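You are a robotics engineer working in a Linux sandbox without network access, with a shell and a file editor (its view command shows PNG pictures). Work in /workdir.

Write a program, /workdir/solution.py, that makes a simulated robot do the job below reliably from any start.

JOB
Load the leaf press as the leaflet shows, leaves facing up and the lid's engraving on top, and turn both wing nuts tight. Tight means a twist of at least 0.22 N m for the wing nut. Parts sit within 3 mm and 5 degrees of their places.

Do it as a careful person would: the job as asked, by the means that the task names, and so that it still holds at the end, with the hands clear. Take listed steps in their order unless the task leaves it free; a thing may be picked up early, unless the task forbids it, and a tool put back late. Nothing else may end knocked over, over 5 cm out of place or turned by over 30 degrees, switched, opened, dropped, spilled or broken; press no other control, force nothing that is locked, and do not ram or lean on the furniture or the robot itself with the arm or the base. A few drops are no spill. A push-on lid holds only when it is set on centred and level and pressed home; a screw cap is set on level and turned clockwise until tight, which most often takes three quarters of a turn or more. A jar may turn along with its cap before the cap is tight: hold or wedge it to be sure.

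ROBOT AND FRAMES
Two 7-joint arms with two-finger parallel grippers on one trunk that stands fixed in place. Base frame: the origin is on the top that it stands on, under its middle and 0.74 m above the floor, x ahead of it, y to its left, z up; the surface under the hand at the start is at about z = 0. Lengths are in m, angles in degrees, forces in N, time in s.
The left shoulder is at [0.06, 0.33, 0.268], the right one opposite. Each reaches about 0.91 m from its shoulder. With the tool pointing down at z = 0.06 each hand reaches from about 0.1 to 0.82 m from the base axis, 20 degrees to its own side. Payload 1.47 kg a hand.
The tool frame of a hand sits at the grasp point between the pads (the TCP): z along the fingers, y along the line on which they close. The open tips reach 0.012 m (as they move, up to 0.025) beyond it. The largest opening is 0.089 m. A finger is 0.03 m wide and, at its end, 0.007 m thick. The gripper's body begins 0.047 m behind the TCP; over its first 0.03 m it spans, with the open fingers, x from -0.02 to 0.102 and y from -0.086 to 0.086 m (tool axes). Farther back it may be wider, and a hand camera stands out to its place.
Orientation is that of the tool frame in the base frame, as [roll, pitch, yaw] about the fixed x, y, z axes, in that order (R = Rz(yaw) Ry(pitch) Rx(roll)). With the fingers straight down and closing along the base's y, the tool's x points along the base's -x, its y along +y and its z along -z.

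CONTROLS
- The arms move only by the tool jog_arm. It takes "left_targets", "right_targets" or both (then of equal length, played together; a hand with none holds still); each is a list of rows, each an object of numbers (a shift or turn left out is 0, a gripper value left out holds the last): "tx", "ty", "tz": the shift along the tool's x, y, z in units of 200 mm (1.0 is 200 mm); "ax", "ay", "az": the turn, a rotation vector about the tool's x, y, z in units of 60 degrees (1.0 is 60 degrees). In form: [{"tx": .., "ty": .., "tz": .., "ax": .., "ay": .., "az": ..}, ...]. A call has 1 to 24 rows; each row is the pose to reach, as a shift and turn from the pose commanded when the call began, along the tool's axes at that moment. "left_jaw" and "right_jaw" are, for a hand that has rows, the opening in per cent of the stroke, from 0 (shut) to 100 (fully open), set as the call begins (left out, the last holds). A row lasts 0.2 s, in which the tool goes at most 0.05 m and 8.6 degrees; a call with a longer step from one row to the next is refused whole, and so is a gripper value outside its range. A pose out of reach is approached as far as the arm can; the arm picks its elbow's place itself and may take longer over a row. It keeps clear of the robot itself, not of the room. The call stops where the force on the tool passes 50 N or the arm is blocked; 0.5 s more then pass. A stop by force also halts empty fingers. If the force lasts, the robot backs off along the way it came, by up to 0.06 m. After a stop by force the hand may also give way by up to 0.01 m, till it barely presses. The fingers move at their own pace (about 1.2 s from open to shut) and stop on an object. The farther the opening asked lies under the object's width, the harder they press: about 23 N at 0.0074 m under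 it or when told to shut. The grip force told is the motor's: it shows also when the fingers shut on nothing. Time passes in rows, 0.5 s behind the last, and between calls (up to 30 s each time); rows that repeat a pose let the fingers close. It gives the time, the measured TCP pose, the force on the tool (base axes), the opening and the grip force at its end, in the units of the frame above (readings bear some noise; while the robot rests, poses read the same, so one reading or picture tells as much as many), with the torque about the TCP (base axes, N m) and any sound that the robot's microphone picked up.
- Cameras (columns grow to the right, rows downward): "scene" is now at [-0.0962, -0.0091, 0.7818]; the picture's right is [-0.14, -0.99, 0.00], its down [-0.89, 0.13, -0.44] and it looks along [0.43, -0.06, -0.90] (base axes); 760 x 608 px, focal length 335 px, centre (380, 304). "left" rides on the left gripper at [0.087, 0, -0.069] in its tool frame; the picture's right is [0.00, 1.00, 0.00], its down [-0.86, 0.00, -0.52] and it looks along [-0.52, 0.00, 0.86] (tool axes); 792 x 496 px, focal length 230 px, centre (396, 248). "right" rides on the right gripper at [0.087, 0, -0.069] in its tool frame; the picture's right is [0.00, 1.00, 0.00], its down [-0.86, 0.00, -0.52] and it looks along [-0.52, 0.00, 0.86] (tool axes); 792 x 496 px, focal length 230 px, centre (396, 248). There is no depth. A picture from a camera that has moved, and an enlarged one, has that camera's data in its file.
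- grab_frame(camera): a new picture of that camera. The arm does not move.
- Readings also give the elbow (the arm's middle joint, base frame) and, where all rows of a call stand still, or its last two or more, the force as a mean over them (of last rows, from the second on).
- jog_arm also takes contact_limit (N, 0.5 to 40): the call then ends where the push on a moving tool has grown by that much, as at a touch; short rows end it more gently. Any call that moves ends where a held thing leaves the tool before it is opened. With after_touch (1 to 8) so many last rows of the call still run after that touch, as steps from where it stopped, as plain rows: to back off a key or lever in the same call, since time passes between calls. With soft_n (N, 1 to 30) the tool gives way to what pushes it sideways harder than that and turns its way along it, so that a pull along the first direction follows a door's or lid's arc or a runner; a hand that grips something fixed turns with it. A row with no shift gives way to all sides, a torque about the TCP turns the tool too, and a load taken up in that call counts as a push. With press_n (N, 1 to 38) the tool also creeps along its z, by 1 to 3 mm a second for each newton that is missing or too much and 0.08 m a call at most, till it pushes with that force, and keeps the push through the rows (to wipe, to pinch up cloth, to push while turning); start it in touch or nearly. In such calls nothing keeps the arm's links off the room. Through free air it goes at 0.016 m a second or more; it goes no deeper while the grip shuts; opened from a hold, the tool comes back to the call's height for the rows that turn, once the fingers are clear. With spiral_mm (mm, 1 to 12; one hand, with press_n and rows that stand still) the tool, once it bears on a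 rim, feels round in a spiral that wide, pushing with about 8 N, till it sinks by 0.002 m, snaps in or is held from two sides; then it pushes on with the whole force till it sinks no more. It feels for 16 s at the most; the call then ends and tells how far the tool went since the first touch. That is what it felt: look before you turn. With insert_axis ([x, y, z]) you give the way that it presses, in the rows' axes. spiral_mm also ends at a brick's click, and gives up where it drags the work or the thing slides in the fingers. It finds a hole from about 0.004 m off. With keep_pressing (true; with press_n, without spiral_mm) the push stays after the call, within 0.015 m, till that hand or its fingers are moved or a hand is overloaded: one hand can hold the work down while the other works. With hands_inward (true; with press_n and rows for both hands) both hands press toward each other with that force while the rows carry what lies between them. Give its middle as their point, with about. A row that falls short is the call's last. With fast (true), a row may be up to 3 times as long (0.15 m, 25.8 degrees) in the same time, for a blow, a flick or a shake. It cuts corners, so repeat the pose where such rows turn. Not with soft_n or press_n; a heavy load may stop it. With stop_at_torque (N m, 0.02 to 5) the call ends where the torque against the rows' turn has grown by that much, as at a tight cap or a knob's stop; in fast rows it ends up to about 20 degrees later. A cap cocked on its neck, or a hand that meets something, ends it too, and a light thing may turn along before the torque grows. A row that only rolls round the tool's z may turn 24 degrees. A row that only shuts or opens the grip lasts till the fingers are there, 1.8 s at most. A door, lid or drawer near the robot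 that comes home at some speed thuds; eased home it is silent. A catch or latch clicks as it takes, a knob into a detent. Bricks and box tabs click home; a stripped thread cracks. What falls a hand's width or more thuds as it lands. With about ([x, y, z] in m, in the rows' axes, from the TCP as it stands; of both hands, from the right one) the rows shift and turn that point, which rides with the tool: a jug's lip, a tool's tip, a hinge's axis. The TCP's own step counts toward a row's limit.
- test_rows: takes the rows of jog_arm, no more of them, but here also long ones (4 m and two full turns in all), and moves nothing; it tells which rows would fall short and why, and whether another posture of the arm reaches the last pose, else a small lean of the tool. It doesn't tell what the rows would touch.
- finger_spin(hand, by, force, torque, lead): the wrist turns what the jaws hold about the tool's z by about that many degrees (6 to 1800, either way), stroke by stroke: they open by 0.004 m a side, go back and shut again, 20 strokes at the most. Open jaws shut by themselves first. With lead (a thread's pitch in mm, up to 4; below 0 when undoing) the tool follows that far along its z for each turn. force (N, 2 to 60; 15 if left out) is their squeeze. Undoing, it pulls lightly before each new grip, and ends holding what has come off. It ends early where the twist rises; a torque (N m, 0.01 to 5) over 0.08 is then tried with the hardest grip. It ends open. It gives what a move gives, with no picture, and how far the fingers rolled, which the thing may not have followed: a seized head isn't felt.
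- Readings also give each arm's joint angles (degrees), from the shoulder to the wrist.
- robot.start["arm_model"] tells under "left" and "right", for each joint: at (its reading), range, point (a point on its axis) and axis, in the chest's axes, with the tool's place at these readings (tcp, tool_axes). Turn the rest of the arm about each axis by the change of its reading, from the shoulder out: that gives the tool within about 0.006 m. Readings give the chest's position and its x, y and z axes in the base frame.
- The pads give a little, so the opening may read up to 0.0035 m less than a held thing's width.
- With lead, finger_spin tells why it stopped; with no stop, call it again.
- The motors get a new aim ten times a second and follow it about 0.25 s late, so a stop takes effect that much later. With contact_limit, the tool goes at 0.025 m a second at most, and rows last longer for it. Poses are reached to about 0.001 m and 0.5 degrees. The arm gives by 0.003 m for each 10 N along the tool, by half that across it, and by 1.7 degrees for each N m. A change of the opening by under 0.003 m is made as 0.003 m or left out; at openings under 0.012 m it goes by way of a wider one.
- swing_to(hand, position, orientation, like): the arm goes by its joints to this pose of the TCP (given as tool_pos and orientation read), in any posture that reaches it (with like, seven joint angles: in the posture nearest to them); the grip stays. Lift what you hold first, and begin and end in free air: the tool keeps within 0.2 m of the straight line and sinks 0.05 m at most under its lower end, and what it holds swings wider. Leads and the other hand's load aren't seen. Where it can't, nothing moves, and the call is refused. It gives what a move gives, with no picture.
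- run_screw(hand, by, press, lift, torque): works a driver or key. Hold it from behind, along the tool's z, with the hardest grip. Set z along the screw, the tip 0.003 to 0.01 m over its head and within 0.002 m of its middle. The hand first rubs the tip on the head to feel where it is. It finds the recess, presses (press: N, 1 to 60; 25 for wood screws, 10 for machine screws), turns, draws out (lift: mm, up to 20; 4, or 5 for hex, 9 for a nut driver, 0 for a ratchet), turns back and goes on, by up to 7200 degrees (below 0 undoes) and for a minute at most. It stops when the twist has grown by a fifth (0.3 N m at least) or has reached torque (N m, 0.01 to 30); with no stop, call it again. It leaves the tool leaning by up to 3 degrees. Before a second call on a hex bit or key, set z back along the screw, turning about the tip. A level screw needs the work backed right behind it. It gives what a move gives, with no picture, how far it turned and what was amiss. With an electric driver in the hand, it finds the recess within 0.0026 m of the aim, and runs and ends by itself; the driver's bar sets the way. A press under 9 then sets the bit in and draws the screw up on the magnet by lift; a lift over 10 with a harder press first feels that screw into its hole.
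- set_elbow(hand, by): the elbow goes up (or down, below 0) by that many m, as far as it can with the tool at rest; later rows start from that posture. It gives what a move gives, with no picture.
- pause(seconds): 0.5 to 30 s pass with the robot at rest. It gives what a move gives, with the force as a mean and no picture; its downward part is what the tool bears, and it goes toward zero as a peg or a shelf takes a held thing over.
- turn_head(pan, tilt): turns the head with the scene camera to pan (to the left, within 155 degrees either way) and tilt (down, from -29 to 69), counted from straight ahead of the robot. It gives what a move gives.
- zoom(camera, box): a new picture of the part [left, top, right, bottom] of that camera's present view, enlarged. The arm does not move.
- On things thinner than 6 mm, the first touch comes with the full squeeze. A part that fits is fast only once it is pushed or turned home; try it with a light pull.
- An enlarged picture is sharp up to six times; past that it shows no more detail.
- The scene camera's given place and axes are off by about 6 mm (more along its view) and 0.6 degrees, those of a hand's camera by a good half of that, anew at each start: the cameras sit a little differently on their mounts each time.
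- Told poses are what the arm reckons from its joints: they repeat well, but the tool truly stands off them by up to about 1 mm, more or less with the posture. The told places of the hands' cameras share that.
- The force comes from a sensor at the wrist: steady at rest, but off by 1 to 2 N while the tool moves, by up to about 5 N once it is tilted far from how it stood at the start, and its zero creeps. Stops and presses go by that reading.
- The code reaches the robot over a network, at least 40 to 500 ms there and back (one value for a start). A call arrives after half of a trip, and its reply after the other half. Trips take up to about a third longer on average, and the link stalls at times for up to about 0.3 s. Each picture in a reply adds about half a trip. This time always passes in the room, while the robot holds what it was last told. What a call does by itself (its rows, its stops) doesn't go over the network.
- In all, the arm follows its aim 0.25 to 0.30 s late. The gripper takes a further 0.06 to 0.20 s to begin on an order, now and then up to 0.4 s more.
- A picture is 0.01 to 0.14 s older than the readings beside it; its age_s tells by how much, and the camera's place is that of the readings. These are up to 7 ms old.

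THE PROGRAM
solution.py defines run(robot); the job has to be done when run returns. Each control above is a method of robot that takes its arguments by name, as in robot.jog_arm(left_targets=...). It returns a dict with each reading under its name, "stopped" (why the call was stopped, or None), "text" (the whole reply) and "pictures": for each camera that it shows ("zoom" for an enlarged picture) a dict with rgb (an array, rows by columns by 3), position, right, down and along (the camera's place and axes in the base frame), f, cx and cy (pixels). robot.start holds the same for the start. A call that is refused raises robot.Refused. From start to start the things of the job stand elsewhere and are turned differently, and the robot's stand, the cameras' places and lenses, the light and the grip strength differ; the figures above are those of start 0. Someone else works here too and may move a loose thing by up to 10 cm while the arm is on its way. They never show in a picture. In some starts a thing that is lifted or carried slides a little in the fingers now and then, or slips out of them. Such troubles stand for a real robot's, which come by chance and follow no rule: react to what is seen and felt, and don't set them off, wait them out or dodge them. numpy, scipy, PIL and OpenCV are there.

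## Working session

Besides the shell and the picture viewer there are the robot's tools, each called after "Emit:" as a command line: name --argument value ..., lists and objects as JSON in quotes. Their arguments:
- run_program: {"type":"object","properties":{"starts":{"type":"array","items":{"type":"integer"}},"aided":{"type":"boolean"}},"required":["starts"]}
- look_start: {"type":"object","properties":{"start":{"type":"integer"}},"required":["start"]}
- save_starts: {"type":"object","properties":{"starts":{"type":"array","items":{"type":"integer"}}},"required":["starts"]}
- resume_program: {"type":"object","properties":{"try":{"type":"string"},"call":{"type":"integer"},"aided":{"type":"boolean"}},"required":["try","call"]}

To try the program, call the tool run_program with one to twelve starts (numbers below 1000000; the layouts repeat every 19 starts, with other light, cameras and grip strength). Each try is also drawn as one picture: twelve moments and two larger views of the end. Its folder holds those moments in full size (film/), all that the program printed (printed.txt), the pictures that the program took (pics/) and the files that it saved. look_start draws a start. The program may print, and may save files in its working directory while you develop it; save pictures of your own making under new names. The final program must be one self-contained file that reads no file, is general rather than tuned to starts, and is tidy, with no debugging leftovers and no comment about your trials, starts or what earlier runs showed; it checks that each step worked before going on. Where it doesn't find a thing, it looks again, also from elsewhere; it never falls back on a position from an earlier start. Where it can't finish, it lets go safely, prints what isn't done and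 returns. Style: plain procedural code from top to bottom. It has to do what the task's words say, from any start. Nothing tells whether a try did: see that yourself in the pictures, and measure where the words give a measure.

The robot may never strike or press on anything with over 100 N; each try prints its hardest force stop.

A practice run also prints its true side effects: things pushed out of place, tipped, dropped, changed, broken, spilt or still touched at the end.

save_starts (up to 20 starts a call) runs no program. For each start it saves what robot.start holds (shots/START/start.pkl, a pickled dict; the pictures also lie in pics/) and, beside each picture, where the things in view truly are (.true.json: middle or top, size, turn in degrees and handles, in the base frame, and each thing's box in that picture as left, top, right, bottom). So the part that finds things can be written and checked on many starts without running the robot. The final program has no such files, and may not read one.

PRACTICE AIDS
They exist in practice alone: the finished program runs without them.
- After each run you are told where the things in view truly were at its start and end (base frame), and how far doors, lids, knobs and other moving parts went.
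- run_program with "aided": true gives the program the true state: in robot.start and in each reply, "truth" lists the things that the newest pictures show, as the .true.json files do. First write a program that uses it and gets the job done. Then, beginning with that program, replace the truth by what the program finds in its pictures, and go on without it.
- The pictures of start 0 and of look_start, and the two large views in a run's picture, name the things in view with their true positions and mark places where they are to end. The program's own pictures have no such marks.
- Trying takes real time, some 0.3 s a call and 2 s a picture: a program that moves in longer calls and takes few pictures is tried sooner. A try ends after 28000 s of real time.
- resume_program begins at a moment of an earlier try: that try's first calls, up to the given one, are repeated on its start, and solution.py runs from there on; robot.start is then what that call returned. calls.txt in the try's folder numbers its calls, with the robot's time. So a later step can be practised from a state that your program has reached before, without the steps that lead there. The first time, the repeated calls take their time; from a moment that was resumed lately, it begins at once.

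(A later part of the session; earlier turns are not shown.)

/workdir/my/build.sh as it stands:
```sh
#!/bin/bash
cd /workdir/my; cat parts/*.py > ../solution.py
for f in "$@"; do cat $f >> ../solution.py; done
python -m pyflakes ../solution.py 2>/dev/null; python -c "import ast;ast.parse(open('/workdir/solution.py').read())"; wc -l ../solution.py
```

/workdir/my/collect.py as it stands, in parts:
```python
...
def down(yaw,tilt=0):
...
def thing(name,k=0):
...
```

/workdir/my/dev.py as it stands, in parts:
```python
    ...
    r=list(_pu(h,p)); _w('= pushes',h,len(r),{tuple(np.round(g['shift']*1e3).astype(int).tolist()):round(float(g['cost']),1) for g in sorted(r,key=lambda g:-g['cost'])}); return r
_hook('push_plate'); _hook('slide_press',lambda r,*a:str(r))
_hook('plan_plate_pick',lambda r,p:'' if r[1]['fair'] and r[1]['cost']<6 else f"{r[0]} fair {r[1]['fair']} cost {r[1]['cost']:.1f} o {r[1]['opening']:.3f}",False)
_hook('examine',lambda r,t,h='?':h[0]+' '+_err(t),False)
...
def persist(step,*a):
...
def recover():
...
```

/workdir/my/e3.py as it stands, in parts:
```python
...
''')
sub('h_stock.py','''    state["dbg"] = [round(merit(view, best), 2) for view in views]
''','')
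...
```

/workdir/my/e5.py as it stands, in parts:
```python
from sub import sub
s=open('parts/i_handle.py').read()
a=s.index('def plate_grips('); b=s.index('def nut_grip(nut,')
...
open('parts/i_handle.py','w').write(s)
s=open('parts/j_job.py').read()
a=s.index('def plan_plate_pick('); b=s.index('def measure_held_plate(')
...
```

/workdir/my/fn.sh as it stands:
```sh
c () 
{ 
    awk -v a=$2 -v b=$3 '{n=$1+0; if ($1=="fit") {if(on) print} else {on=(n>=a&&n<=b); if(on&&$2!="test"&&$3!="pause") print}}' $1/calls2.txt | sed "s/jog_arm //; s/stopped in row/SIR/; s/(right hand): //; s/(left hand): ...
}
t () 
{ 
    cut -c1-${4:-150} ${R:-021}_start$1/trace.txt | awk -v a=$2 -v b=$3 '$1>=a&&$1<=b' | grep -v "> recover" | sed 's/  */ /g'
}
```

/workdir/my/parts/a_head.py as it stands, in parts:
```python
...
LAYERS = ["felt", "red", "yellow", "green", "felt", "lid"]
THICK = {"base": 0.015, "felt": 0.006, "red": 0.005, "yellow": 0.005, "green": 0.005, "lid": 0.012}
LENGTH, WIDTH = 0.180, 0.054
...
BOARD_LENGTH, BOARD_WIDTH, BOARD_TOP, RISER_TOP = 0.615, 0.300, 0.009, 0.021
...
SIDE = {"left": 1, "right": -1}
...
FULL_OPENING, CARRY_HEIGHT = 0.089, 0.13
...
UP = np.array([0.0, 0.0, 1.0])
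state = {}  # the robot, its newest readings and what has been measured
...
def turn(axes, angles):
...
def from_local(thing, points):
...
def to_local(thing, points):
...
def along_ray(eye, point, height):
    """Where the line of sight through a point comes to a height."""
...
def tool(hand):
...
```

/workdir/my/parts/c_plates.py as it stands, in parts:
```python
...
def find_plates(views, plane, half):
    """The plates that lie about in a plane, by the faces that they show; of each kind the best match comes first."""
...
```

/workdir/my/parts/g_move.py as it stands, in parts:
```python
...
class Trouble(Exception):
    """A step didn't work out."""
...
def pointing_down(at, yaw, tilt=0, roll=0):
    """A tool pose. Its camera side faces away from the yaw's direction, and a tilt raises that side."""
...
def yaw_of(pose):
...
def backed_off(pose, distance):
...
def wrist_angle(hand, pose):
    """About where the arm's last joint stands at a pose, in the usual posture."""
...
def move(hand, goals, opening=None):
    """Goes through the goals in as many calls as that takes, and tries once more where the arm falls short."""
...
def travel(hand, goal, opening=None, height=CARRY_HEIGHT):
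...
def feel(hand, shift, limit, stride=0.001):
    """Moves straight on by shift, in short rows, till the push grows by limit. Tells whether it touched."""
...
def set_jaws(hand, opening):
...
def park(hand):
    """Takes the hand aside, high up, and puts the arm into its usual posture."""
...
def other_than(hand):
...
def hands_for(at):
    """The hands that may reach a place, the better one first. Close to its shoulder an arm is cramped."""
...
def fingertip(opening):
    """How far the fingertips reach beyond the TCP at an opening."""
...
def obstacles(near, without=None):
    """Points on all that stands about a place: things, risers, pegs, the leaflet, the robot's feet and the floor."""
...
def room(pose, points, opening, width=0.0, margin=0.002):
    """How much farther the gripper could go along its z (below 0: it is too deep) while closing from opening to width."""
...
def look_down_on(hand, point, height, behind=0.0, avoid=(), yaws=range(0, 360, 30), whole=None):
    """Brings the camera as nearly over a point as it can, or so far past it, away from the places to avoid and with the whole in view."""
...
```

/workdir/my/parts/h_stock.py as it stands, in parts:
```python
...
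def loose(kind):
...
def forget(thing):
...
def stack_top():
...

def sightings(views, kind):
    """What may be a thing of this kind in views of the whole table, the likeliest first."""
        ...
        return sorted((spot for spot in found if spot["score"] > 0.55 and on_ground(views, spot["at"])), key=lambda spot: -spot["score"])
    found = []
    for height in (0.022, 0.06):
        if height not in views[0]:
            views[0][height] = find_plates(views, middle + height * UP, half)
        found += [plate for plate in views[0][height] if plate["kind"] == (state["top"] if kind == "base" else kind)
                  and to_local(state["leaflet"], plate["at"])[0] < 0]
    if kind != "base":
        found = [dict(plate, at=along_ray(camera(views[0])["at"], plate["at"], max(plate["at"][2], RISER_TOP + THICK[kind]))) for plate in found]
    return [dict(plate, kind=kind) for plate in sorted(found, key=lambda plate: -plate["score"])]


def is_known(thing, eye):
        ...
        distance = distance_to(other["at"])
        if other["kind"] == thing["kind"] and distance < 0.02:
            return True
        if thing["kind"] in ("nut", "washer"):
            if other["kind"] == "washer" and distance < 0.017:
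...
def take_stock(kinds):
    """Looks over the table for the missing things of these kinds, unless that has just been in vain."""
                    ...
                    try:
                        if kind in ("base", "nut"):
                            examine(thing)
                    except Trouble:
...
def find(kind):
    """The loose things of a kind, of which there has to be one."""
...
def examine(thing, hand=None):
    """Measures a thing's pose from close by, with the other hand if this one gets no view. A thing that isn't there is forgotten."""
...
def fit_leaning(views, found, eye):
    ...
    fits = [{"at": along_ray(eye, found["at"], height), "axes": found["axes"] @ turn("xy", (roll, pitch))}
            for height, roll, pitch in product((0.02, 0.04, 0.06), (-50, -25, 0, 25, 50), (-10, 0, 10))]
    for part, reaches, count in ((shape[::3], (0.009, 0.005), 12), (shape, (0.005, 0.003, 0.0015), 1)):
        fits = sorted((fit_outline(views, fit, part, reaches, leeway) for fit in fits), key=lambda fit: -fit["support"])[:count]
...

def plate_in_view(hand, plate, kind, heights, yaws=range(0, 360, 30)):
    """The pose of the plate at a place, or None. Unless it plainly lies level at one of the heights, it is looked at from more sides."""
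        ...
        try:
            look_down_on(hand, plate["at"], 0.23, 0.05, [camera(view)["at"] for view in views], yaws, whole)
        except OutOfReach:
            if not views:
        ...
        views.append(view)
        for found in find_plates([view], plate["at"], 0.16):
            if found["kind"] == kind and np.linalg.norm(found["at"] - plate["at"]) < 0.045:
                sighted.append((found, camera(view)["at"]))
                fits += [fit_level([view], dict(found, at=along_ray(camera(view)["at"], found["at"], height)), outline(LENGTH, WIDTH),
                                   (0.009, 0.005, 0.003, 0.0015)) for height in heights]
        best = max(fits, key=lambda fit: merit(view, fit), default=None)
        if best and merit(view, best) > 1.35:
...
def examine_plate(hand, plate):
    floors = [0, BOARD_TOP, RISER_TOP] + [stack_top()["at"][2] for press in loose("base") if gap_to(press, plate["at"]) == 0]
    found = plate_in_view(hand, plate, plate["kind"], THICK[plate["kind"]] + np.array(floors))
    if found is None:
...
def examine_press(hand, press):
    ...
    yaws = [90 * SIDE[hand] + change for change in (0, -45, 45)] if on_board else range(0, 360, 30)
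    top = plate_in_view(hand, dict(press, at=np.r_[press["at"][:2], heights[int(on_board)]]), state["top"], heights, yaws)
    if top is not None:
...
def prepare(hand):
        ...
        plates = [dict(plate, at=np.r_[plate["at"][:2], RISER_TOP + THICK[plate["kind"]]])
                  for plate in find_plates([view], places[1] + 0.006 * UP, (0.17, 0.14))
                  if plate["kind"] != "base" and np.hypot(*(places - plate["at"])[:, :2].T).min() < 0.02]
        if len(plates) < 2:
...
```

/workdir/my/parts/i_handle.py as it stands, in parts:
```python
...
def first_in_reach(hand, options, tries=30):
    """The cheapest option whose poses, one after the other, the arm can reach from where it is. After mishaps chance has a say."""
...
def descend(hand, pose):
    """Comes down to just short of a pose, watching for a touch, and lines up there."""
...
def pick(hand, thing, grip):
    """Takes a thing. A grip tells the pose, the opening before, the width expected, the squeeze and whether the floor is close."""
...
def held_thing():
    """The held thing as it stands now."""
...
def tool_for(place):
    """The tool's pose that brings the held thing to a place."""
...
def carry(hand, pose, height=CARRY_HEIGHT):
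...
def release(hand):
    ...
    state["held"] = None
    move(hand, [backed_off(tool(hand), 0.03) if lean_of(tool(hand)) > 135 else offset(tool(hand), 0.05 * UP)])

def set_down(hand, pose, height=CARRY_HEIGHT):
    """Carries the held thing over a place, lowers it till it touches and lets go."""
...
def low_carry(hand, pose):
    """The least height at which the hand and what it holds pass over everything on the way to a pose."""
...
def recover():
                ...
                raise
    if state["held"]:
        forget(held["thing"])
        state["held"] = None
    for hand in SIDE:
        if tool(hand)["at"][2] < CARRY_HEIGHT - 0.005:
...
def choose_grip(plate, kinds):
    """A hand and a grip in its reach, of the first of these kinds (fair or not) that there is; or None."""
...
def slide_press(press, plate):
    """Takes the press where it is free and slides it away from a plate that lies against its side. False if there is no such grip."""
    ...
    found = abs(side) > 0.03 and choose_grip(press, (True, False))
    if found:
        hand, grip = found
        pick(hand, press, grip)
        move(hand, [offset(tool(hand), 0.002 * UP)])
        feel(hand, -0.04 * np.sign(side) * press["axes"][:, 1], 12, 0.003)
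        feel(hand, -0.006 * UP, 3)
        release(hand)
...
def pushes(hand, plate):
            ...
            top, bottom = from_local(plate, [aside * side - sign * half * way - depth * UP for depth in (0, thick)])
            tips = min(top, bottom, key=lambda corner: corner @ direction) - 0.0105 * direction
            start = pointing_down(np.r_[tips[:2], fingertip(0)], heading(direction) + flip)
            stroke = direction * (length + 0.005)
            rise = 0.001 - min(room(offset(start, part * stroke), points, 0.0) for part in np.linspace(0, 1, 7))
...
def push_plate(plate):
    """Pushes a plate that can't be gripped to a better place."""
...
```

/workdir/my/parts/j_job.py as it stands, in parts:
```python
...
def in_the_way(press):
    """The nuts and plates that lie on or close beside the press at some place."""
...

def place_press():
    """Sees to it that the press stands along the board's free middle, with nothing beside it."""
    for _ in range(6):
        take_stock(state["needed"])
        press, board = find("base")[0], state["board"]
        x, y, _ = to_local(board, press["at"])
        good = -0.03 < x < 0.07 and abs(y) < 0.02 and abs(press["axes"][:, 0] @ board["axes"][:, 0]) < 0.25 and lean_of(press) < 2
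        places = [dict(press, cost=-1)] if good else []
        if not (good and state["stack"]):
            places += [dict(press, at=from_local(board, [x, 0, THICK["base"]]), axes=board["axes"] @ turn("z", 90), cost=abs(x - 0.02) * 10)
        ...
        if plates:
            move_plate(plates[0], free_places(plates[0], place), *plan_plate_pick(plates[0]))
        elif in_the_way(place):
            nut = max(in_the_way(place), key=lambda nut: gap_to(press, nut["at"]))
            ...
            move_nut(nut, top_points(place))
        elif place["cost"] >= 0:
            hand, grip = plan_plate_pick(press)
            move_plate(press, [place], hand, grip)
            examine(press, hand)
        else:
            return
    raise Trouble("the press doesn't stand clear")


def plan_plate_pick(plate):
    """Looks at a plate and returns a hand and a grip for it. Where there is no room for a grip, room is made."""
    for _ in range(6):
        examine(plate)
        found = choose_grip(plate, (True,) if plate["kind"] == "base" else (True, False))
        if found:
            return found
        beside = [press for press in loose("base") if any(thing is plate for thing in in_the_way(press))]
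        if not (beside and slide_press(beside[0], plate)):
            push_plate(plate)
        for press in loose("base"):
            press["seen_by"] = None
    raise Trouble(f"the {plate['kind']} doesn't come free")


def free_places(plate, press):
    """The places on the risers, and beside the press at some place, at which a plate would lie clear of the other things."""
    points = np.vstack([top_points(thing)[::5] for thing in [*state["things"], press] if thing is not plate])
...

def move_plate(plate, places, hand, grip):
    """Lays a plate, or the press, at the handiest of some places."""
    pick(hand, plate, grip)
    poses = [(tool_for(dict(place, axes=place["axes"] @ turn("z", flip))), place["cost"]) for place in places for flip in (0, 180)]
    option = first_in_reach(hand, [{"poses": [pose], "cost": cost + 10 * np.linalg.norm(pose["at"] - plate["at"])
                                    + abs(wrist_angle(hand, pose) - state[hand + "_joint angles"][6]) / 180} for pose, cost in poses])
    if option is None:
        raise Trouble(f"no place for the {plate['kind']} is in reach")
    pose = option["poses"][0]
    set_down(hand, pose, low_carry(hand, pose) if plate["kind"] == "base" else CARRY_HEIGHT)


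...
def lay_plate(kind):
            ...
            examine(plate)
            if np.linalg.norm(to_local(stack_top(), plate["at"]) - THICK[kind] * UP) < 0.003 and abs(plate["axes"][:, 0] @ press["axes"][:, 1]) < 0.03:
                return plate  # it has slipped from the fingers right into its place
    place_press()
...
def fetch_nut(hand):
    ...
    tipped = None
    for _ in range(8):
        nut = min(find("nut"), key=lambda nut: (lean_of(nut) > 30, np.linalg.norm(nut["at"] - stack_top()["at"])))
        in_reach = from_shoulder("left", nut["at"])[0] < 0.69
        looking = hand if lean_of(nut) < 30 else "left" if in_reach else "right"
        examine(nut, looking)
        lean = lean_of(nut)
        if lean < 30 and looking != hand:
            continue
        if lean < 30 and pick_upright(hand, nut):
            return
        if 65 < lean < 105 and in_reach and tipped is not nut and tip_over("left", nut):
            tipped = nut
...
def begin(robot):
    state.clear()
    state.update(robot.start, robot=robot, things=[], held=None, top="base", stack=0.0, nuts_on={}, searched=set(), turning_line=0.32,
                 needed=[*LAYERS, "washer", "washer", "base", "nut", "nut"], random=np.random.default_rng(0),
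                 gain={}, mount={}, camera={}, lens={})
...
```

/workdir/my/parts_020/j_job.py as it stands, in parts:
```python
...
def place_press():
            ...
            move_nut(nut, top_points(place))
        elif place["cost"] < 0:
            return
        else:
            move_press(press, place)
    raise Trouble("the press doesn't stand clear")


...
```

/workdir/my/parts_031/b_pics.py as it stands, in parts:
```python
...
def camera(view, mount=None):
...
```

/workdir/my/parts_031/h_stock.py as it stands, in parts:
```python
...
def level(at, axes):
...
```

```bash
cd /workdir/my; python - <<'E'
from sub import sub
sub('h_stock.py','''    found = []
    for height in (0.022, 0.06):
        if height not in views[0]:
            views[0][height] = find_plates(views, middle + height * UP, half)
        found += [plate for plate in views[0][height] if plate["kind"] == (state["top"] if kind == "base" else kind)
                  and to_local(state["leaflet"], plate["at"])[0] < 0]
    if kind != "base":
        found = [dict(plate, at=along_ray(camera(views[0])["at"], plate["at"], max(plate["at"][2], RISER_TOP + THICK[kind]))) for plate in found]
    return [dict(plate, kind=kind) for plate in sorted(found, key=lambda plate: -plate["score"])]
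''','''    if "plates" not in views[0]:
        views[0]["plates"] = [plate for height in (0.022, 0.06) for plate in find_plates(views, level(middle + height * UP), half)]
    found, eye = views[0]["plates"], camera(views[0])["at"]
    if kind != "base":
        found = [dict(plate, at=along_ray(eye, plate["at"], max(plate["at"][2], RISER_TOP + THICK[kind]))) for plate in found]
    if kind in state["fallen"]:
        found = found + [plate for slope in slopes() if to_local(slope, eye)[2] > 0.1 for plate in find_plates(views, slope, (0.22, 0.06))]
    found = [dict(plate, kind=kind, face_down=face_down, score=plate["score"] / (1 + 3 * face_down))
             for face_down in {False, kind in state["fallen"]} for plate in found
             if plate["kind"] in faces(kind, face_down) and to_local(state["leaflet"], plate["at"])[0] < 0]
    return sorted(found, key=lambda plate: -plate["score"])
''')
sub('h_stock.py','''def sightings(views, kind):''','''def faces(kind, face_down):
    """What a plate of a kind looks like from above."""
    if face_down:
        return {"felt": [], "lid": ["base"]}.get(kind, ["felt", "blank"])
    return [state["top"] if kind == "base" else kind]


def slopes():
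    """The planes in which a plate leans on the bolts or on the side of the press."""
    return [{"at": from_local(press, [0, side * y, z]), "axes": press["axes"] @ turn("x", -side * angle)}
            for press in loose("base") for side in (-1, 1) for y, z, angle in ((0.014, state["stack"] + 0.025, 60), (0.043, 0.003, 35))]


def sightings(views, kind):''')
sub('h_stock.py','''        if other["kind"] == thing["kind"] and distance < 0.02:
            return True
''','''        if distance < 0.02 and (other["kind"] == thing["kind"] or thing.get("face_down") and faces(other["kind"], False)[0] in faces(thing["kind"], True)):
            return True
''')
sub('h_stock.py','''                        if kind in ("base", "nut"):
                            examine(thing)''','''                        if kind in ("base", "nut", *state["fallen"]):
                            examine(thing)''')
sub('h_stock.py','''            for height, roll, pitch in product((0.02, 0.04, 0.06), (-50, -25, 0, 25, 50), (-10, 0, 10))]
''','''            for height, roll, pitch in product((0.02, 0.04, 0.06, found["at"][2]), (-50, -25, 0, 25, 50), (-10, 0, 10))]
    fits = [fit for fit in fits if lean_of(fit) < 75]
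''')
sub('h_stock.py','''def plate_in_view(hand, plate, kind, heights, yaws=range(0, 360, 30)):''','''def plate_in_view(hand, plate, heights, yaws=range(0, 360, 30)):''')
sub('h_stock.py','''            look_down_on(hand, plate["at"], 0.23, 0.05, [camera(view)["at"] for view in views], yaws, whole)
''','''            before_face = plate["at"] + plate["axes"][:, 2] * [0.1, 0.1, 0]
            look_down_on(hand, before_face, 0.23, 0.05, [camera(view)["at"] for view in views], yaws, whole)
''')
sub('h_stock.py','''        for found in find_plates([view], plate["at"], 0.16):
            if found["kind"] == kind and np.linalg.norm(found["at"] - plate["at"]) < 0.045:
                sighted.append((found, camera(view)["at"]))
                fits += [fit_level([view], dict(found, at=along_ray(camera(view)["at"], found["at"], height)), outline(LENGTH, WIDTH),
                                   (0.009, 0.005, 0.003, 0.0015)) for height in heights]
''','''        planes = [level(plate["at"]), plate][:1 + (lean_of(plate) > 15)]
        for found in (found for plane in planes for found in find_plates([view], plane, 0.16)):
            if found["kind"] in faces(plate["kind"], plate["face_down"]) and np.linalg.norm(found["at"] - plate["at"]) < 0.045:
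                sighted.append((found, camera(view)["at"]))
                fits += [fit_level([view], level(along_ray(camera(view)["at"], found["at"], height), found["axes"]), outline(LENGTH, WIDTH),
                                   (0.009, 0.005, 0.003, 0.0015)) for height in heights if lean_of(found) < 1]
''')
sub('h_stock.py','''plate_in_view(hand, plate, plate["kind"], THICK''','''plate_in_view(hand, plate, THICK''')
sub('h_stock.py','''heights[int(on_board)]]), state["top"], heights, yaws)''','''heights[int(on_board)]]), heights, yaws)''')
sub('h_stock.py','''find_plates([view], places[1] + 0.006 * UP, (0.17, 0.14))
                  if plate["kind"] != "base" and''','''find_plates([view], level(places[1] + 0.006 * UP), (0.17, 0.14))
                  if plate["kind"] in LAYERS and''')
sub('i_handle.py','''    if state["held"]:
        forget(held["thing"])
''','''    if state["held"]:
        forget(held["thing"])
        state["fallen"].update({held["thing"]["kind"]} & set(LAYERS))
''')
sub('j_job.py','''searched=set(), turning_line=0.32,
''','''searched=set(), fallen=set(),
                 turning_line=0.32,''')
sub('j_job.py','''turning_line=0.32,                 needed''','''turning_line=0.32, needed''')
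sub('i_handle.py','''(0.05 * UP)''' if 0 else '''lean_of(tool(hand)) > 135 else''','''lean_of(tool(hand)) > 115 else''')
sub('j_job.py','''        if found:
            return found
        beside = [press for press in loose("base") if any(thing is plate for thing in in_the_way(press))]
        if not (beside and slide_press(beside[0], plate)):
            push_plate(plate)
''','''        beside = [press for press in loose("base") if any(thing is plate for thing in in_the_way(press))]
        if found and not plate["face_down"]:
            return found
        if found:
            turn_over(plate, *found)
        elif not (lean_of(plate) > 42 and lay_flat(plate) or beside and slide_press(beside[0], plate)):
            push_plate(plate)
''')
sub('j_job.py','''    """Looks at a plate and returns a hand and a grip for it. Where there is no room for a grip, room is made."""''',
'''    """Looks at a plate and returns a hand and a grip for it. One that has fallen badly is first brought to lie free and face up."""''')
sub('j_job.py','''def move_plate(plate, places, hand, grip):
    """Lays a plate, or the press, at the handiest of some places."""
    pick(hand, plate, grip)
    poses = [(tool_for(dict(place, axes=place["axes"] @ turn("z", flip))), place["cost"]) for place in places for flip in (0, 180)]
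    option = first_in_reach(hand, [{"poses": [pose], "cost": cost + 10 * np.linalg.norm(pose["at"] - plate["at"])
                                    + abs(wrist_angle(hand, pose) - state[hand + "_joint angles"][6]) / 180} for pose, cost in poses])
    if option is None:
        raise Trouble(f"no place for the {plate['kind']} is in reach")
    pose = option["poses"][0]
    set_down(hand, pose, low_carry(hand, pose) if plate["kind"] == "base" else CARRY_HEIGHT)
''','''def put_plate(hand, places, slope=0):
    """Lays the held plate, or the press, at the handiest of some places. With a slope it is set on its lower long edge and let down."""
    plate, options = state["held"]["thing"], []
    edge = np.array([0, -np.sign(held_thing()["axes"][2, 1]) * WIDTH / 2, -THICK[plate["kind"]]])
    for place, flip in product(places, (0, 180)):
        axes = place["axes"] @ turn("z", flip)
        sloped = axes @ turn("x", -np.sign(edge[1]) * slope)
        pose = tool_for({"at": place["at"] + (axes - sloped) @ edge * [0.7, 0.7, 1], "axes": sloped})
        if not slope or room(pose, obstacles(pose["at"], plate), state["held"]["opening"], margin=0.004) > 0:
            options.append({"poses": [pose], "place": {"at": place["at"], "axes": axes},
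                            "cost": place["cost"] + 10 * np.linalg.norm(pose["at"] - plate["at"])
                            + abs(wrist_angle(hand, pose) - state[hand + "_joint angles"][6]) / 180})
    option = first_in_reach(hand, options)
    if option is None:
        raise Trouble(f"no place for the {plate['kind']} is in reach")
    pose = option["poses"][0]
    set_down(hand, pose, low_carry(hand, pose) if plate["kind"] == "base" else CARRY_HEIGHT + slope / 1000)
    plate.update(option["place"])


def move_plate(plate, places, hand, grip):
    pick(hand, plate, grip)
    put_plate(hand, places)


def lay_flat(plate):
    """Pinches a plate that stands on a long edge by its faces and lays it down. False if there is no room for that."""
    points, thick, side = obstacles(plate["at"], plate), THICK[plate["kind"]], np.sign(plate["axes"][2, 1])
    for hand in hands_for(plate["at"]):
        grips = []
        for along, depth, flip in product((0, -0.02, 0.02, -0.04, 0.04), (0.016, 0.01), (0, 180)):
            tips = {"at": from_local(plate, [along, side * (WIDTH / 2 - depth), -thick / 2]), "axes": plate["axes"] @ turn("xz", (0, 0)) @ turn("x", 90 * side) @ turn("z", flip)}
            pose = backed_off(tips, fingertip(thick))
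            if room(pose, points, thick + 0.014, thick) > 0.001:
                grips.append({"poses": [pose], "opening": thick + 0.014, "width": thick, "least": 0.002, "squeeze": 0.0, "on_floor": False,
                              "cost": abs(along) / 0.02 - depth / 0.003 + abs(wrist_angle(hand, pose)) / 150})
        grip = first_in_reach(hand, grips)
        if grip:
            pick(hand, plate, grip)
            put_plate(hand, free_places(plate, loose("base")[0]), 35)
            return True
    return False


def turn_over(plate, giver, grip):
    """Holds a plate that lay face down upright between the arms, where the other hand takes it from its face and lays it down."""
    taker = other_than(giver)
    pick(giver, plate, grip)
    meeting = pointing_down([0.3, 0.0, 0.25], 90 * SIDE[giver], 90)
    carry(giver, pointing_down([0.3, 0.1 * SIDE[giver], 0.25], 90 * SIDE[giver]))
    carry(giver, meeting)
    back = held_thing()
    face = {"at": from_local(back, [0, 0, -THICK[plate["kind"]]]), "axes": back["axes"] @ turn("x", 180)}
    along = to_local(back, tool(giver)["at"])[0]
    tips = from_local(back, [along - 0.042 * (np.sign(along) or 1), 0, 0.003])
    poses = [backed_off({"at": tips, "axes": back["axes"] @ turn("z", flip)}, fingertip(WIDTH)) for flip in (0, 180)]
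    pose = max(poses, key=lambda pose: pose["axes"][2, 0])
    travel(taker, backed_off(pose, 0.12), 0.075)
    descend(taker, pose)
    feel(taker, pose["at"] - tool(taker)["at"], 3)
    if abs(set_jaws(taker, grip["squeeze"]) - WIDTH) > 0.003 or state[taker + "_gripper_force"] < 3:
        set_jaws(taker, 0.075)
        move(taker, [backed_off(pose, 0.12)])
        raise Trouble(f"the {taker} hand didn't get hold of the {plate['kind']}")
    set_jaws(giver, 0.075)
    pose = tool(taker)
    plate["face_down"] = False
    state["held"] = {"hand": taker, "thing": plate, "opening": grip["opening"], "at": to_local(pose, face["at"]), "axes": pose["axes"].T @ face["axes"]}
    places = free_places(plate, loose("base")[0])
    state["held"]["back"] = tool_for(places[0])
    move(giver, [backed_off(tool(giver), 0.12)])
    park(giver)
    carry(taker, pointing_down(pose["at"], yaw_of(pose)))
    put_plate(taker, places)
''')
sub('j_job.py',''' @ turn("xz", (0, 0)) @ turn("x", 90 * side) @ turn("z", flip)}''',''' @ turn("XZ", (90 * side, flip))}''')
sub('j_job.py','''            if np.linalg.norm(to_local(stack_top(), plate["at"]) - THICK[kind] * UP) < 0.003 and abs(plate["axes"][:, 0] @ press["axes"][:, 1]) < 0.03:
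''','''            seated = np.linalg.norm(to_local(stack_top(), plate["at"]) - THICK[kind] * UP) < 0.003
            if seated and abs(plate["axes"][:, 0] @ press["axes"][:, 1]) < 0.03 and not plate["face_down"]:
''')
E
grep -n "find_plates" parts/*.py | cut -c1-160; python - <<'E'
import numpy as np
from scipy.spatial.transform import Rotation as R
for s in (1,-1): print(np.round(R.from_euler('XZ',(90*s,180),degrees=True).as_matrix()))
E
cd ../runs; for s in 39 50 52 53 54 55 40 47 38 56; do echo $s $(ls 031_start$s | grep state | tr '\n' ' '); done
```

```text
parts/c_plates.py:23:def find_plates(views, plane, half):
parts/h_stock.py:95:        views[0]["plates"] = [plate for height in (0.022, 0.06) for plate in find_plates(views, level(middle + height * UP), half)]
parts/h_stock.py:100:        found = found + [plate for slope in slopes() if to_local(slope, eye)[2] > 0.1 for plate in find_plates(views, slope, (0.22, 0.06))]
parts/h_stock.py:206:        for found in (found for plane in planes for found in find_plates([view], plane, 0.16)):
parts/h_stock.py:310:                  for plate in find_plates([view], level(places[1] + 0.006 * UP), (0.17, 0.14))
[[-1. -0.  0.]
 [ 0. -0. -1.]
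 [ 0. -1.  0.]]
[[-1. -0.  0.]
 [ 0. -0.  1.]
 [-0.  1.  0.]]
39 state_0.pkl state_218.pkl state_26.pkl state_51.pkl
50 state_0.pkl state_213.pkl state_26.pkl state_338.pkl state_51.pkl
52 state_0.pkl state_228.pkl state_26.pkl state_51.pkl
53 state_0.pkl state_26.pkl state_277.pkl state_51.pkl
54 state_0.pkl state_216.pkl state_26.pkl state_306.pkl state_386.pkl state_51.pkl
55 state_0.pkl state_26.pkl state_53.pkl
40 state_0.pkl state_1051.pkl state_26.pkl state_328.pkl state_436.pkl state_51.pkl state_920.pkl
47 state_0.pkl state_26.pkl state_51.pkl
38 state_0.pkl state_26.pkl state_325.pkl state_394.pkl state_51.pkl state_575.pkl state_695.pkl state_774.pkl
56 state_0.pkl state_26.pkl state_332.pkl state_51.pkl state_518.pkl state_592.pkl state_673.pkl state_786.pkl
```

```bash
cd /workdir/my; cat > mkres2.py <<'E'
import sys,base64,zlib,glob,pickle,re
cases={}
for a in sys.argv[1:]:
    run,drop=a.split(':'); drop=int(drop); d=f'/workdir/runs/{run}'
    sc=max(n for n in (int(re.search(r'state_(\d+)',f)[1]) for f in glob.glob(d+'/state_*.pkl')) if n<=drop)
    t=[float(l.split()[1]) for l in open(d+'/calls.txt') if l.split()[0]==str(drop)][0]
    cases[t]=(drop,base64.b64encode(zlib.compress(open(f'{d}/state_{sc}.pkl','rb').read())).decode())
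    # the press as last seen before the drop
    last=[l for l in open(d+'/trace.txt') if '= examine' in l and ' base [' in l and int(l.split()[0])<=drop][-1]
    m=re.search(r'base \[(.*?)\] yaw (\S+)',last); cases[t]+=([float(x)/1e3 for x in m[1].split()],float(m[2]))
open('res.py','w').write(f'''
_CASES={cases!r}
def _main(robot):
    import base64,zlib
    n,b,at,yaw=_CASES[min(_CASES,key=lambda t:abs(t-robot.start['time']))]
    state.update(_pk.loads(zlib.decompress(base64.b64decode(b))))
    state.update(robot.start,robot=robot); _N[0]=n
    k=1+sum(sum(THICK[l] for l in LAYERS[:i+1])<state['stack']+0.001 for i in range(6)); kind=LAYERS[k-1]
    state['things']=[dict(t,face_down=False) for t in state['things'] if t['kind'] not in (kind,'base')]+[dict(level(at,turn('z',yaw)),kind='base',face_down=False,seen_by=None)]
    state['fallen']={{kind}}; state['leaflet'].pop('seen',0)
    try:
        recover(); persist(load_layer,k)
        print("DONE")
    except Trouble as t: print("Stopped",t)
''')
E
python mkres2.py 031_start39:235 031_start50:362 031_start52:252 031_start53:300 031_start54:422 031_start55:136 031_start40:1079 031_start47:150 031_start38:174 031_start56:167
sed -i "s/^_hook('push_plate'); /_hook('push_plate'); _hook('turn_over'); _hook('lay_flat',lambda r,*a:str(r)); _hook('put_plate',lambda r,h,*a:str(np.round(tool(h)['at']*1e3)),False); /" dev.py
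echo '_CAP[0]=4' >> res.py; ./build.sh dev.py res.py quiet.py
```

```text
2140 ../solution.py
```

Emit:
resume_program --try "031_start52" --call 252 --aided true

```text
start 52: the program ran to its end; ended at 752 s after 168 calls; force stops 0; side effects: none; picture: runs/034_start52/film.png
truly, at the start (base frame, m): press base middle [0.339, -0.107, 0.041], turned -90.0 degrees; felt pad middle [0.425, 0.105, 0.024], turned -90.0 degrees; red leaf blotter middle [0.33, -0.319, 0.024], turned -90.0 degrees; yellow leaf blotter middle [0.229, 0.104, 0.024], turned -90.0 degrees; green leaf blotter middle [0.428, -0.319, 0.024], turned -90.0 degrees; felt pad middle [0.232, -0.32, 0.024], turned -90.0 degrees; press lid middle [0.327, 0.105, 0.027], turned -90.0 degrees; steel washer middle [0.233, -0.082, 0.02], turned -90.0 degrees; steel washer middle [0.234, -0.134, 0.02], turned -90.0 degrees; wing nut middle [0.465, -0.165, 0.016], turned 49.0 degrees; wing nut middle [0.17, -0.306, 0.008], turned -69.0 degrees; leaf press leaflet middle [0.614, -0.075, 0.133], turned -90.0 degrees; teal project board middle [0.329, -0.107, 0.011], turned -90.0 degrees; letter n block middle [0.4, 0.268, 0.021], turned -84.0 degrees
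truly, at the end (base frame, m): press base middle [0.377, -0.107, 0.041], turned -90.0 degrees; felt pad middle [0.425, 0.105, 0.024], turned -90.0 degrees; red leaf blotter middle [0.378, -0.107, 0.033], turned 90.0 degrees; yellow leaf blotter middle [0.229, 0.104, 0.024], turned -90.0 degrees; green leaf blotter middle [0.428, -0.319, 0.024], turned -90.0 degrees; felt pad middle [0.378, -0.108, 0.027], turned -90.0 degrees; press lid middle [0.327, 0.105, 0.027], turned -90.0 degrees; steel washer middle [0.233, -0.082, 0.02], turned -90.0 degrees; steel washer middle [0.234, -0.134, 0.02], turned -90.0 degrees; wing nut middle [0.464, -0.166, 0.016], turned 49.0 degrees; wing nut middle [0.17, -0.306, 0.008], turned -68.0 degrees; teal project board middle [0.329, -0.107, 0.011], turned -90.0 degrees; leaf press leaflet middle [0.614, -0.075, 0.133], turned -90.0 degrees; iron chase middle [0.335, 0.46, 0.023], turned -90.0 degrees; green leaf block middle [0.325, 0.33, 0.021], turned -84.0 degrees; locking bar middle [0.207, 0.46, 0.023], turned 0.0 degrees
DONE
```

Emit:
resume_program --try "031_start55" --call 136 --aided true

```text
start 55: the program ran to its end; ended at 478 s after 158 calls; force stops 0; side effects: none; picture: runs/035_start55/film.png
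truly, at the start (base frame, m): press base middle [0.4, -0.261, 0.041], turned -45.0 degrees; felt pad middle [0.443, -0.07, 0.024], turned -89.0 degrees; red leaf blotter middle [0.349, -0.495, 0.024], turned -89.0 degrees; yellow leaf blotter middle [0.247, -0.072, 0.024], turned -89.0 degrees; green leaf blotter middle [0.447, -0.494, 0.024], turned -89.0 degrees; felt pad middle [0.251, -0.496, 0.024], turned -89.0 degrees; press lid middle [0.345, -0.071, 0.027], turned -89.0 degrees; steel washer middle [0.252, -0.258, 0.02], turned -89.0 degrees; steel washer middle [0.252, -0.31, 0.02], turned -89.0 degrees; wing nut middle [0.144, -0.451, 0.007], turned 143.0 degrees; wing nut middle [0.143, -0.515, 0.007], turned -30.0 degrees; letter n block middle [0.4, 0.068, 0.021], turned -84.0 degrees; letter y block middle [0.325, 0.068, 0.021], turned -84.0 degrees; letter o block middle [0.4, 0.13, 0.021], turned -95.0 degrees; leaf press leaflet middle [0.619, -0.274, 0.133], turned -91.0 degrees; green leaf block middle [0.325, 0.13, 0.021], turned -84.0 degrees
truly, at the end (base frame, m): press base middle [0.368, -0.282, 0.041], turned -89.0 degrees; felt pad middle [0.443, -0.07, 0.024], turned -89.0 degrees; red leaf blotter middle [0.349, -0.495, 0.024], turned -89.0 degrees; yellow leaf blotter middle [0.247, -0.072, 0.024], turned -89.0 degrees; green leaf blotter middle [0.447, -0.494, 0.024], turned -89.0 degrees; felt pad middle [0.369, -0.281, 0.027], turned -89.0 degrees; press lid middle [0.345, -0.071, 0.027], turned -89.0 degrees; steel washer middle [0.252, -0.258, 0.02], turned -89.0 degrees; steel washer middle [0.252, -0.31, 0.02], turned -89.0 degrees; wing nut middle [0.144, -0.451, 0.007], turned 143.0 degrees; wing nut middle [0.143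, -0.515, 0.007], turned -30.0 degrees; teal project board middle [0.347, -0.283, 0.011], turned -89.0 degrees; leaf press leaflet middle [0.619, -0.274, 0.133], turned -91.0 degrees; letter a block middle [0.325, 0.39, 0.021], turned -90.0 degrees; thumb nut middle [0.25, 0.39, 0.017], turned 90.0 degrees; letter k block middle [0.4, 0.39, 0.021], turned -95.0 degrees
DONE
```

```bash
cd /workdir/runs; . ../my/fn.sh; R=034; t 52 0 9999 | head -60; R=035; t 55 0 9999 | head -50
```

```text
 257 442.7 > load_layer 2
 265 449.1 = sightings red [426, 104, 26]:0.25 [350, -109, 49]:0.22 [426, 85, 60]:0.22 [342, -108, 26]:0.14 [282, -128, 18]:0.12
 280 482.9 = fit_leaning [ 285. -129. 25.] lean 23 merit [2.0, 2.0, 1.79]
 280 482.9 = examine ? red [ 284.7 -129.1 24.6] yaw -90.0 lean 23.4 | err [-1.3 -0.1] yaw 0.0 tilt 157 z [0.009, 0.035]
 292 505.9 = fit_leaning [ 285. -129. 25.] lean 22 merit [2.0, 1.8, 2.0]
 292 505.9 = examine ? red [ 284.8 -129.3 24.8] yaw -90.0 lean 21.9 | err [-1.2 -0.3] yaw 0.0 tilt 157 z [0.009, 0.035]
 292 505.9 > slide_press base red
 292 505.9 = slide_press False
 292 505.9 > push_plate red
 292 505.9 = pushes right 14 {(0, 36, 0): 12.6, (0, -48, 0): 3.8}
 295 520.7 !! push_plate the right hand met something on its way down
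 300 531.8 > load_layer 2
 313 554.4 = fit_leaning [ 284. -143. 22.] lean 15 merit [2.0, 1.99, 1.69]
 313 554.4 = examine ? red [ 284.1 -143. 22. ] yaw -89.4 lean 15.0 | err [-0.9 0. ] yaw -0.4 tilt 164 z [0.009, 0.029]
 313 554.4 > slide_press base red
 320 576.0 = pick r base [-72.3 -0. 10.7] yaw -90 lean 0 o 0.054 g 8.3
 325 585.6 = slide_press True
 330 591.1 = examine ? red [ 284.8 -144.1 14. ] yaw 90.2 lean 0.0 | err [-0.2 -1.1] yaw 0.2 tilt 180 z [0.009, 0.014]
 331 591.1 > turn_over red right
 339 607.6 = pick r red [-40.5 0. 18.4] yaw -90 lean 0 o 0.054 g 18.5
 359 655.1 = put_plate [ 330. -318. 72.]
 366 668.7 = examine ? red [ 329.3 -320. 26. ] yaw 89.9 lean 0.0 | err [-0.7 -0. ] yaw -0.1 tilt 0 z [0.021, 0.026]
 367 668.7 > move_plate red right
 374 683.6 = pick r red [-0.8 -0. 15.1] yaw -90 lean 0 o 0.054 g 17.7
 382 697.7 = put_plate [ 330. -319. 71.]
 387 704.7 = examine ? red [ 330.1 -319.2 26. ] yaw 90.5 lean 0.0 | err [-0.9 -0.2] yaw 0.5 tilt 0 z [0.021, 0.026]
 393 709.8 = find_bolt [-0.24 0.72] s 0.73
 394 709.8 = find_bolt [-0.12 1.08] s 0.55
 394 709.8 = examine r base [ 376.7 -108. 24. ] yaw 90.4 lean 0.0 | err [-0.3 -1. ] yaw 0.4 tilt 0 z [0.009, 0.073]
 401 724.5 = pick r red [ 0. 0. 14.9] yaw -90 lean 0 o 0.054 g 18.9
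 405 730.0 = measure_held_plate [-0.85 -0.18 14.29] [ -0.77 -0.37 179.87]
 405 730.0 = find_bolt [-0.12 0.24] s 0.64
 409 736.9 = measure_held_plate [-0.76 -0.22 14.02] [ -0.77 -0.32 179.9 ]
 409 736.9 = slip_over_bolts at [ 0.4 0.3 -8. ]
 419 750.7 = find_bolt [-0.6 -0.48] s 0.70
 420 750.7 = find_bolt [-0.36 -0.24] s 0.64
 420 750.7 = examine r base [ 376.7 -108. 24. ] yaw 90.3 lean 0.0 | err [-0.3 -1. ] yaw 0.3 tilt 0 z [0.009, 0.073]
 420 750.7 END real 324 cpu 33
 141 233.4 > load_layer 1
 149 238.8 = sightings felt [443, -72, 27]:0.94 [441, -91, 60]:0.90 [354, -336, 47]:0.44 [344, -414, 28]:0.31
 153 248.8 = examine ? felt [443.2 -69.8 27. ] yaw 90.6 lean 0.0 | err [0.2 0.2] yaw -0.4 tilt 0 z [0.021, 0.027]
 167 274.0 = fit_leaning [ 355. -327. 51.] lean 63 merit [1.99, 1.86, 0.64]
 167 274.0 = examine ? felt [ 354.6 -327. 51.3] yaw -102.0 lean 63.3 | err [-2.4 1. ] yaw 0.0 tilt 64 z [0.024, 0.077]
 167 274.0 = sightings red [350, -495, 26]:0.65 [355, -479, 60]:0.60
 167 274.0 = sightings yellow [247, -73, 26]:0.98 [261, -93, 60]:0.91
 167 274.0 = sightings green [447, -493, 26]:0.99 [445, -479, 60]:0.86
 167 274.0 = sightings lid [347, -73, 33]:0.77 [351, -87, 60]:0.74
 167 274.0 = sightings washer [252, -258, 20]:0.85 [252, -310, 20]:0.80
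 167 274.0 = sightings nut [249, -310, 12]:287.07 [249, -257, 12]:264.27 [145, -452, 12]:236.98 [148, -515, 12]:233.17 [521, 119, 12]:201.97
 179 293.3 = fit_nut score 166 nut [ 143.9 -450.6 6.6] yaw 143.2 lean 90.0 | err [-0.1 0.4] yaw 0.2 tilt 90 z [0.0, 0.014]
 179 293.3 = examine ? nut [ 143.9 -450.6 6.6] yaw 143.2 lean 90.0 | err [-0.1 0.4] yaw 0.2 tilt 90 z [0.0, 0.014]
 191 304.8 = fit_nut score 166 nut [ 143.6 -514.8 6.6] yaw -31.1 lean 90.0 | err [0.6 0.2] yaw -1.1 tilt 90 z [0.0, 0.014]
 191 304.8 = examine ? nut [ 143.6 -514.8 6.6] yaw -31.1 lean 90.0 | err [0.6 0.2] yaw -1.1 tilt 90 z [0.0, 0.014]
 204 325.4 = fit_leaning [ 355. -327. 52.] lean 63 merit [0.67, 1.36, 1.89]
 204 325.4 = examine ? felt [ 354.5 -327.2 51.7] yaw 78.0 lean 63.4 | err [-2.5 0.8] yaw -0.0 tilt 64 z [0.024, 0.077]
 217 348.6 = fit_leaning [ 355. -327. 52.] lean 63 merit [1.89, 0.65, 1.49]
 217 348.6 = examine ? felt [ 354.6 -326.9 51.9] yaw 78.0 lean 63.3 | err [-2.4 1.1] yaw -0.0 tilt 64 z [0.024, 0.077]
 217 348.6 > lay_flat felt
 223 366.1 = pick r felt [-0.9 -0. 35.9] yaw -102 lean 27 o 0.0045 g 17.9
 232 382.5 = put_plate [ 301. -494. 71.]
 232 382.5 = lay_flat True
 238 391.9 = examine ? felt [ 249. -495.9 27. ] yaw 90.8 lean 0.0 | err [0. 0.1] yaw -0.2 tilt 0 z [0.021, 0.027]
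 239 391.9 > move_plate felt right
 247 407.6 = pick r felt [-0.3 0. 17.1] yaw -269 lean 0 o 0.0507 g 2.6
 255 420.5 = put_plate [ 253. -496. 74.]
 260 427.6 = examine ? felt [ 252.7 -495.8 27. ] yaw 90.3 lean 0.0 | err [-0.3 0.2] yaw 0.3 tilt 0 z [0.021, 0.027]
 266 432.7 = find_bolt [ 0. -0.12] s 0.73
 267 432.7 = find_bolt [0. 0.12] s 0.54
 267 432.7 = examine r base [ 368.4 -281.4 24. ] yaw 90.7 lean 0.0 | err [0.4 0.6] yaw -0.3 tilt 0 z [0.009, 0.073]
 274 448.3 = pick r felt [ 0.1 -0. 16.6] yaw -270 lean 0 o 0.0507 g 2.2
 279 458.2 = measure_held_plate [ 0.7 0.29 17.07] [-0.07 0. -0.12]
 279 458.2 = find_bolt [0. 0.12] s 0.48
 283 464.4 = measure_held_plate [ 0.71 0.13 16.98] [-0.36 -0.03 -0. ]
 283 464.4 = slip_over_bolts at [-0.5 0.5 -9.8]
 293 477.7 = find_bolt [-0.72 -0.36] s 0.80
 294 477.7 = find_bolt [-0.48 -0.24] s 0.56
 294 477.7 = examine r base [ 368.5 -281.7 24. ] yaw 90.8 lean 0.0 | err [0.5 0.3] yaw -0.2 tilt 0 z [0.009, 0.073]
 294 477.7 END real 281 cpu 36
```

```bash
cd /workdir/my; python - <<'E'
from sub import sub
s=open('parts/j_job.py').read()
a=s.index('def plan_plate_pick'); b=s.index('def free_places')
s=s[:a]+'''def plan_plate_pick(plate):
    """Looks at a plate and returns a hand and a grip for it. One that has fallen badly is instead brought to lie better, and None is returned."""
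    examine(plate)
    found = choose_grip(plate, (True,) if plate["kind"] == "base" else (True, False))
    if found and not plate["face_down"]:
        return found
    beside = [press for press in loose("base") if any(thing is plate for thing in in_the_way(press))]
    if found:
        turn_over(plate, *found)
    elif not (lean_of(plate) > 42 and lay_flat(plate) or beside and slide_press(beside[0], plate)):
        push_plate(plate)
    for press in loose("base"):
        press["seen_by"] = None
    return None


'''+s[b:]
open('parts/j_job.py','w').write(s)
sub('j_job.py','''    for _ in range(6):
        take_stock(state["needed"])''','''    for _ in range(10):
        take_stock(state["needed"])''')
sub('j_job.py','''            move_plate(plates[0], free_places(plates[0], place), *plan_plate_pick(plates[0]))
''','''            if found := plan_plate_pick(plates[0]):
                move_plate(plates[0], free_places(plates[0], place), *found)
''')
sub('j_job.py','''        elif place["cost"] >= 0:
            hand, grip = plan_plate_pick(press)
            move_plate(press, [place], hand, grip)
            examine(press, hand)
        else:
            return
''','''        elif place["cost"] < 0:
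            return
        elif found := plan_plate_pick(press):
            move_plate(press, [place], *found)
            examine(press, found[0])
''')
sub('j_job.py','''    place_press()
    press, plate = find("base")[0], min(find(kind), key=lambda plate: plate["at"][1])
    hand, grip = plan_plate_pick(plate)
    if not grip["fair"]:
        move_plate(plate, free_places(plate, press), hand, grip)
        hand, grip = plan_plate_pick(plate)
    if not grip["fair"]:
        raise Trouble(f"the {kind} can't be taken by its middle")
''','''    for _ in range(8):
        place_press()
        press, plate = find("base")[0], min(find(kind), key=lambda plate: plate["at"][1])
        hand, grip = plan_plate_pick(plate) or (None, None)
        if grip and grip["fair"]:
            break
        if grip:
            move_plate(plate, free_places(plate, press), hand, grip)
    else:
        raise Trouble(f"the {kind} can't be taken by its middle")
''')
sub('i_handle.py','''key=lambda corner: corner @ direction) - 0.0105 * direction''','''key=lambda corner: corner @ direction) - 0.016 * direction''')
sub('i_handle.py','''stroke = direction * (length + 0.005)''','''stroke = direction * (length + 0.009)''')
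E
sed -i "s/_hook('plan_plate_pick',lambda r,p:'' if r\[1\]/_hook('plan_plate_pick',lambda r,p:'' if not r or r[1]/" dev.py; ./build.sh dev.py res.py quiet.py
```

```text
2141 ../solution.py
```

Emit:
resume_program --try "031_start39" --call 235 --aided true

```text
start 39: the program ran to its end; ended at 763 s after 185 calls; force stops 0; side effects: none; picture: runs/036_start39/film.png
truly, at the start (base frame, m): press base middle [0.322, -0.189, 0.041], turned -89.0 degrees; felt pad middle [0.408, 0.024, 0.024], turned -89.0 degrees; red leaf blotter middle [0.314, -0.401, 0.024], turned -89.0 degrees; yellow leaf blotter middle [0.212, 0.022, 0.024], turned -89.0 degrees; green leaf blotter middle [0.412, -0.4, 0.024], turned -89.0 degrees; felt pad middle [0.216, -0.402, 0.024], turned -89.0 degrees; press lid middle [0.31, 0.023, 0.027], turned -89.0 degrees; steel washer middle [0.216, -0.164, 0.02], turned -89.0 degrees; steel washer middle [0.217, -0.216, 0.02], turned -89.0 degrees; wing nut middle [0.395, -0.165, 0.016], turned 127.0 degrees; wing nut middle [0.181, -0.278, 0.016], turned -25.0 degrees; leaf press leaflet middle [0.589, -0.23, 0.133], turned -88.0 degrees; letter n block middle [0.4, 0.168, 0.021], turned -84.0 degrees; letter y block middle [0.325, 0.168, 0.021], turned -84.0 degrees; teal project board middle [0.312, -0.189, 0.011], turned -89.0 degrees; letter o block middle [0.4, 0.23, 0.021], turned -95.0 degrees
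truly, at the end (base frame, m): press base middle [0.322, -0.189, 0.041], turned -89.0 degrees; felt pad middle [0.408, 0.024, 0.024], turned -89.0 degrees; red leaf blotter middle [0.322, -0.188, 0.033], turned 91.0 degrees; yellow leaf blotter middle [0.212, 0.022, 0.024], turned -89.0 degrees; green leaf blotter middle [0.412, -0.4, 0.024], turned -89.0 degrees; felt pad middle [0.322, -0.189, 0.027], turned 91.0 degrees; press lid middle [0.31, 0.023, 0.027], turned -89.0 degrees; steel washer middle [0.216, -0.164, 0.02], turned -89.0 degrees; steel washer middle [0.217, -0.216, 0.02], turned -89.0 degrees; wing nut middle [0.396, -0.167, 0.016], turned 127.0 degrees; wing nut middle [0.179, -0.277, 0.016], turned -25.0 degrees; teal project board middle [0.312, -0.189, 0.011], turned -89.0 degrees; leaf press leaflet middle [0.589, -0.23, 0.133], turned -88.0 degrees; letter a block middle [0.325, 0.49, 0.021], turned -90.0 degrees; iron chase middle [0.335, 0.36, 0.023], turned -90.0 degrees; thumb nut middle [0.25, 0.49, 0.017], turned 90.0 degrees
DONE
```

Emit:
resume_program --try "031_start50" --call 362 --aided true

```text
start 50: the program ran to its end; ended at 938 s after 144 calls; force stops 0; side effects: none; picture: runs/037_start50/film.png
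truly, at the start (base frame, m): press base middle [0.404, -0.135, 0.041], turned -22.0 degrees; felt pad middle [0.433, 0.115, 0.024], turned -90.0 degrees; red leaf blotter middle [0.333, -0.309, 0.024], turned -90.0 degrees; yellow leaf blotter middle [0.237, 0.116, 0.024], turned -90.0 degrees; green leaf blotter middle [0.431, -0.309, 0.024], turned -90.0 degrees; felt pad middle [0.235, -0.308, 0.024], turned -90.0 degrees; press lid middle [0.335, 0.115, 0.027], turned -90.0 degrees; steel washer middle [0.239, -0.07, 0.02], turned -90.0 degrees; steel washer middle [0.239, -0.122, 0.02], turned -90.0 degrees; wing nut middle [0.148, -0.063, 0.007], turned 174.0 degrees; wing nut middle [0.139, -0.161, 0.007], turned -35.0 degrees; leaf press leaflet middle [0.613, -0.12, 0.133], turned -90.0 degrees; teal project board middle [0.334, -0.097, 0.011], turned -90.0 degrees; letter n block middle [0.4, 0.268, 0.021], turned -84.0 degrees; letter y block middle [0.325, 0.268, 0.021], turned -84.0 degrees; letter o block middle [0.4, 0.33, 0.021], turned -95.0 degrees
truly, at the end (base frame, m): press base middle [0.397, -0.098, 0.041], turned -90.0 degrees; felt pad middle [0.433, 0.115, 0.024], turned -90.0 degrees; red leaf blotter middle [0.396, -0.099, 0.033], turned 90.0 degrees; yellow leaf blotter middle [0.396, -0.099, 0.038], turned 90.0 degrees; green leaf blotter middle [0.431, -0.309, 0.024], turned -90.0 degrees; felt pad middle [0.397, -0.099, 0.027], turned -90.0 degrees; press lid middle [0.335, 0.115, 0.027], turned -90.0 degrees; steel washer middle [0.239, -0.07, 0.02], turned -90.0 degrees; steel washer middle [0.239, -0.122, 0.02], turned -90.0 degrees; wing nut middle [0.148, -0.063, 0.007], turned 174.0 degrees; wing nut middle [0.139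, -0.161, 0.007], turned -35.0 degrees; teal project board middle [0.334, -0.097, 0.011], turned -90.0 degrees; leaf press leaflet middle [0.613, -0.12, 0.133], turned -90.0 degrees; iron chase middle [0.335, 0.46, 0.023], turned -90.0 degrees; green leaf block middle [0.325, 0.33, 0.021], turned -84.0 degrees; locking bar middle [0.207, 0.46, 0.023], turned 0.0 degrees
DONE
```

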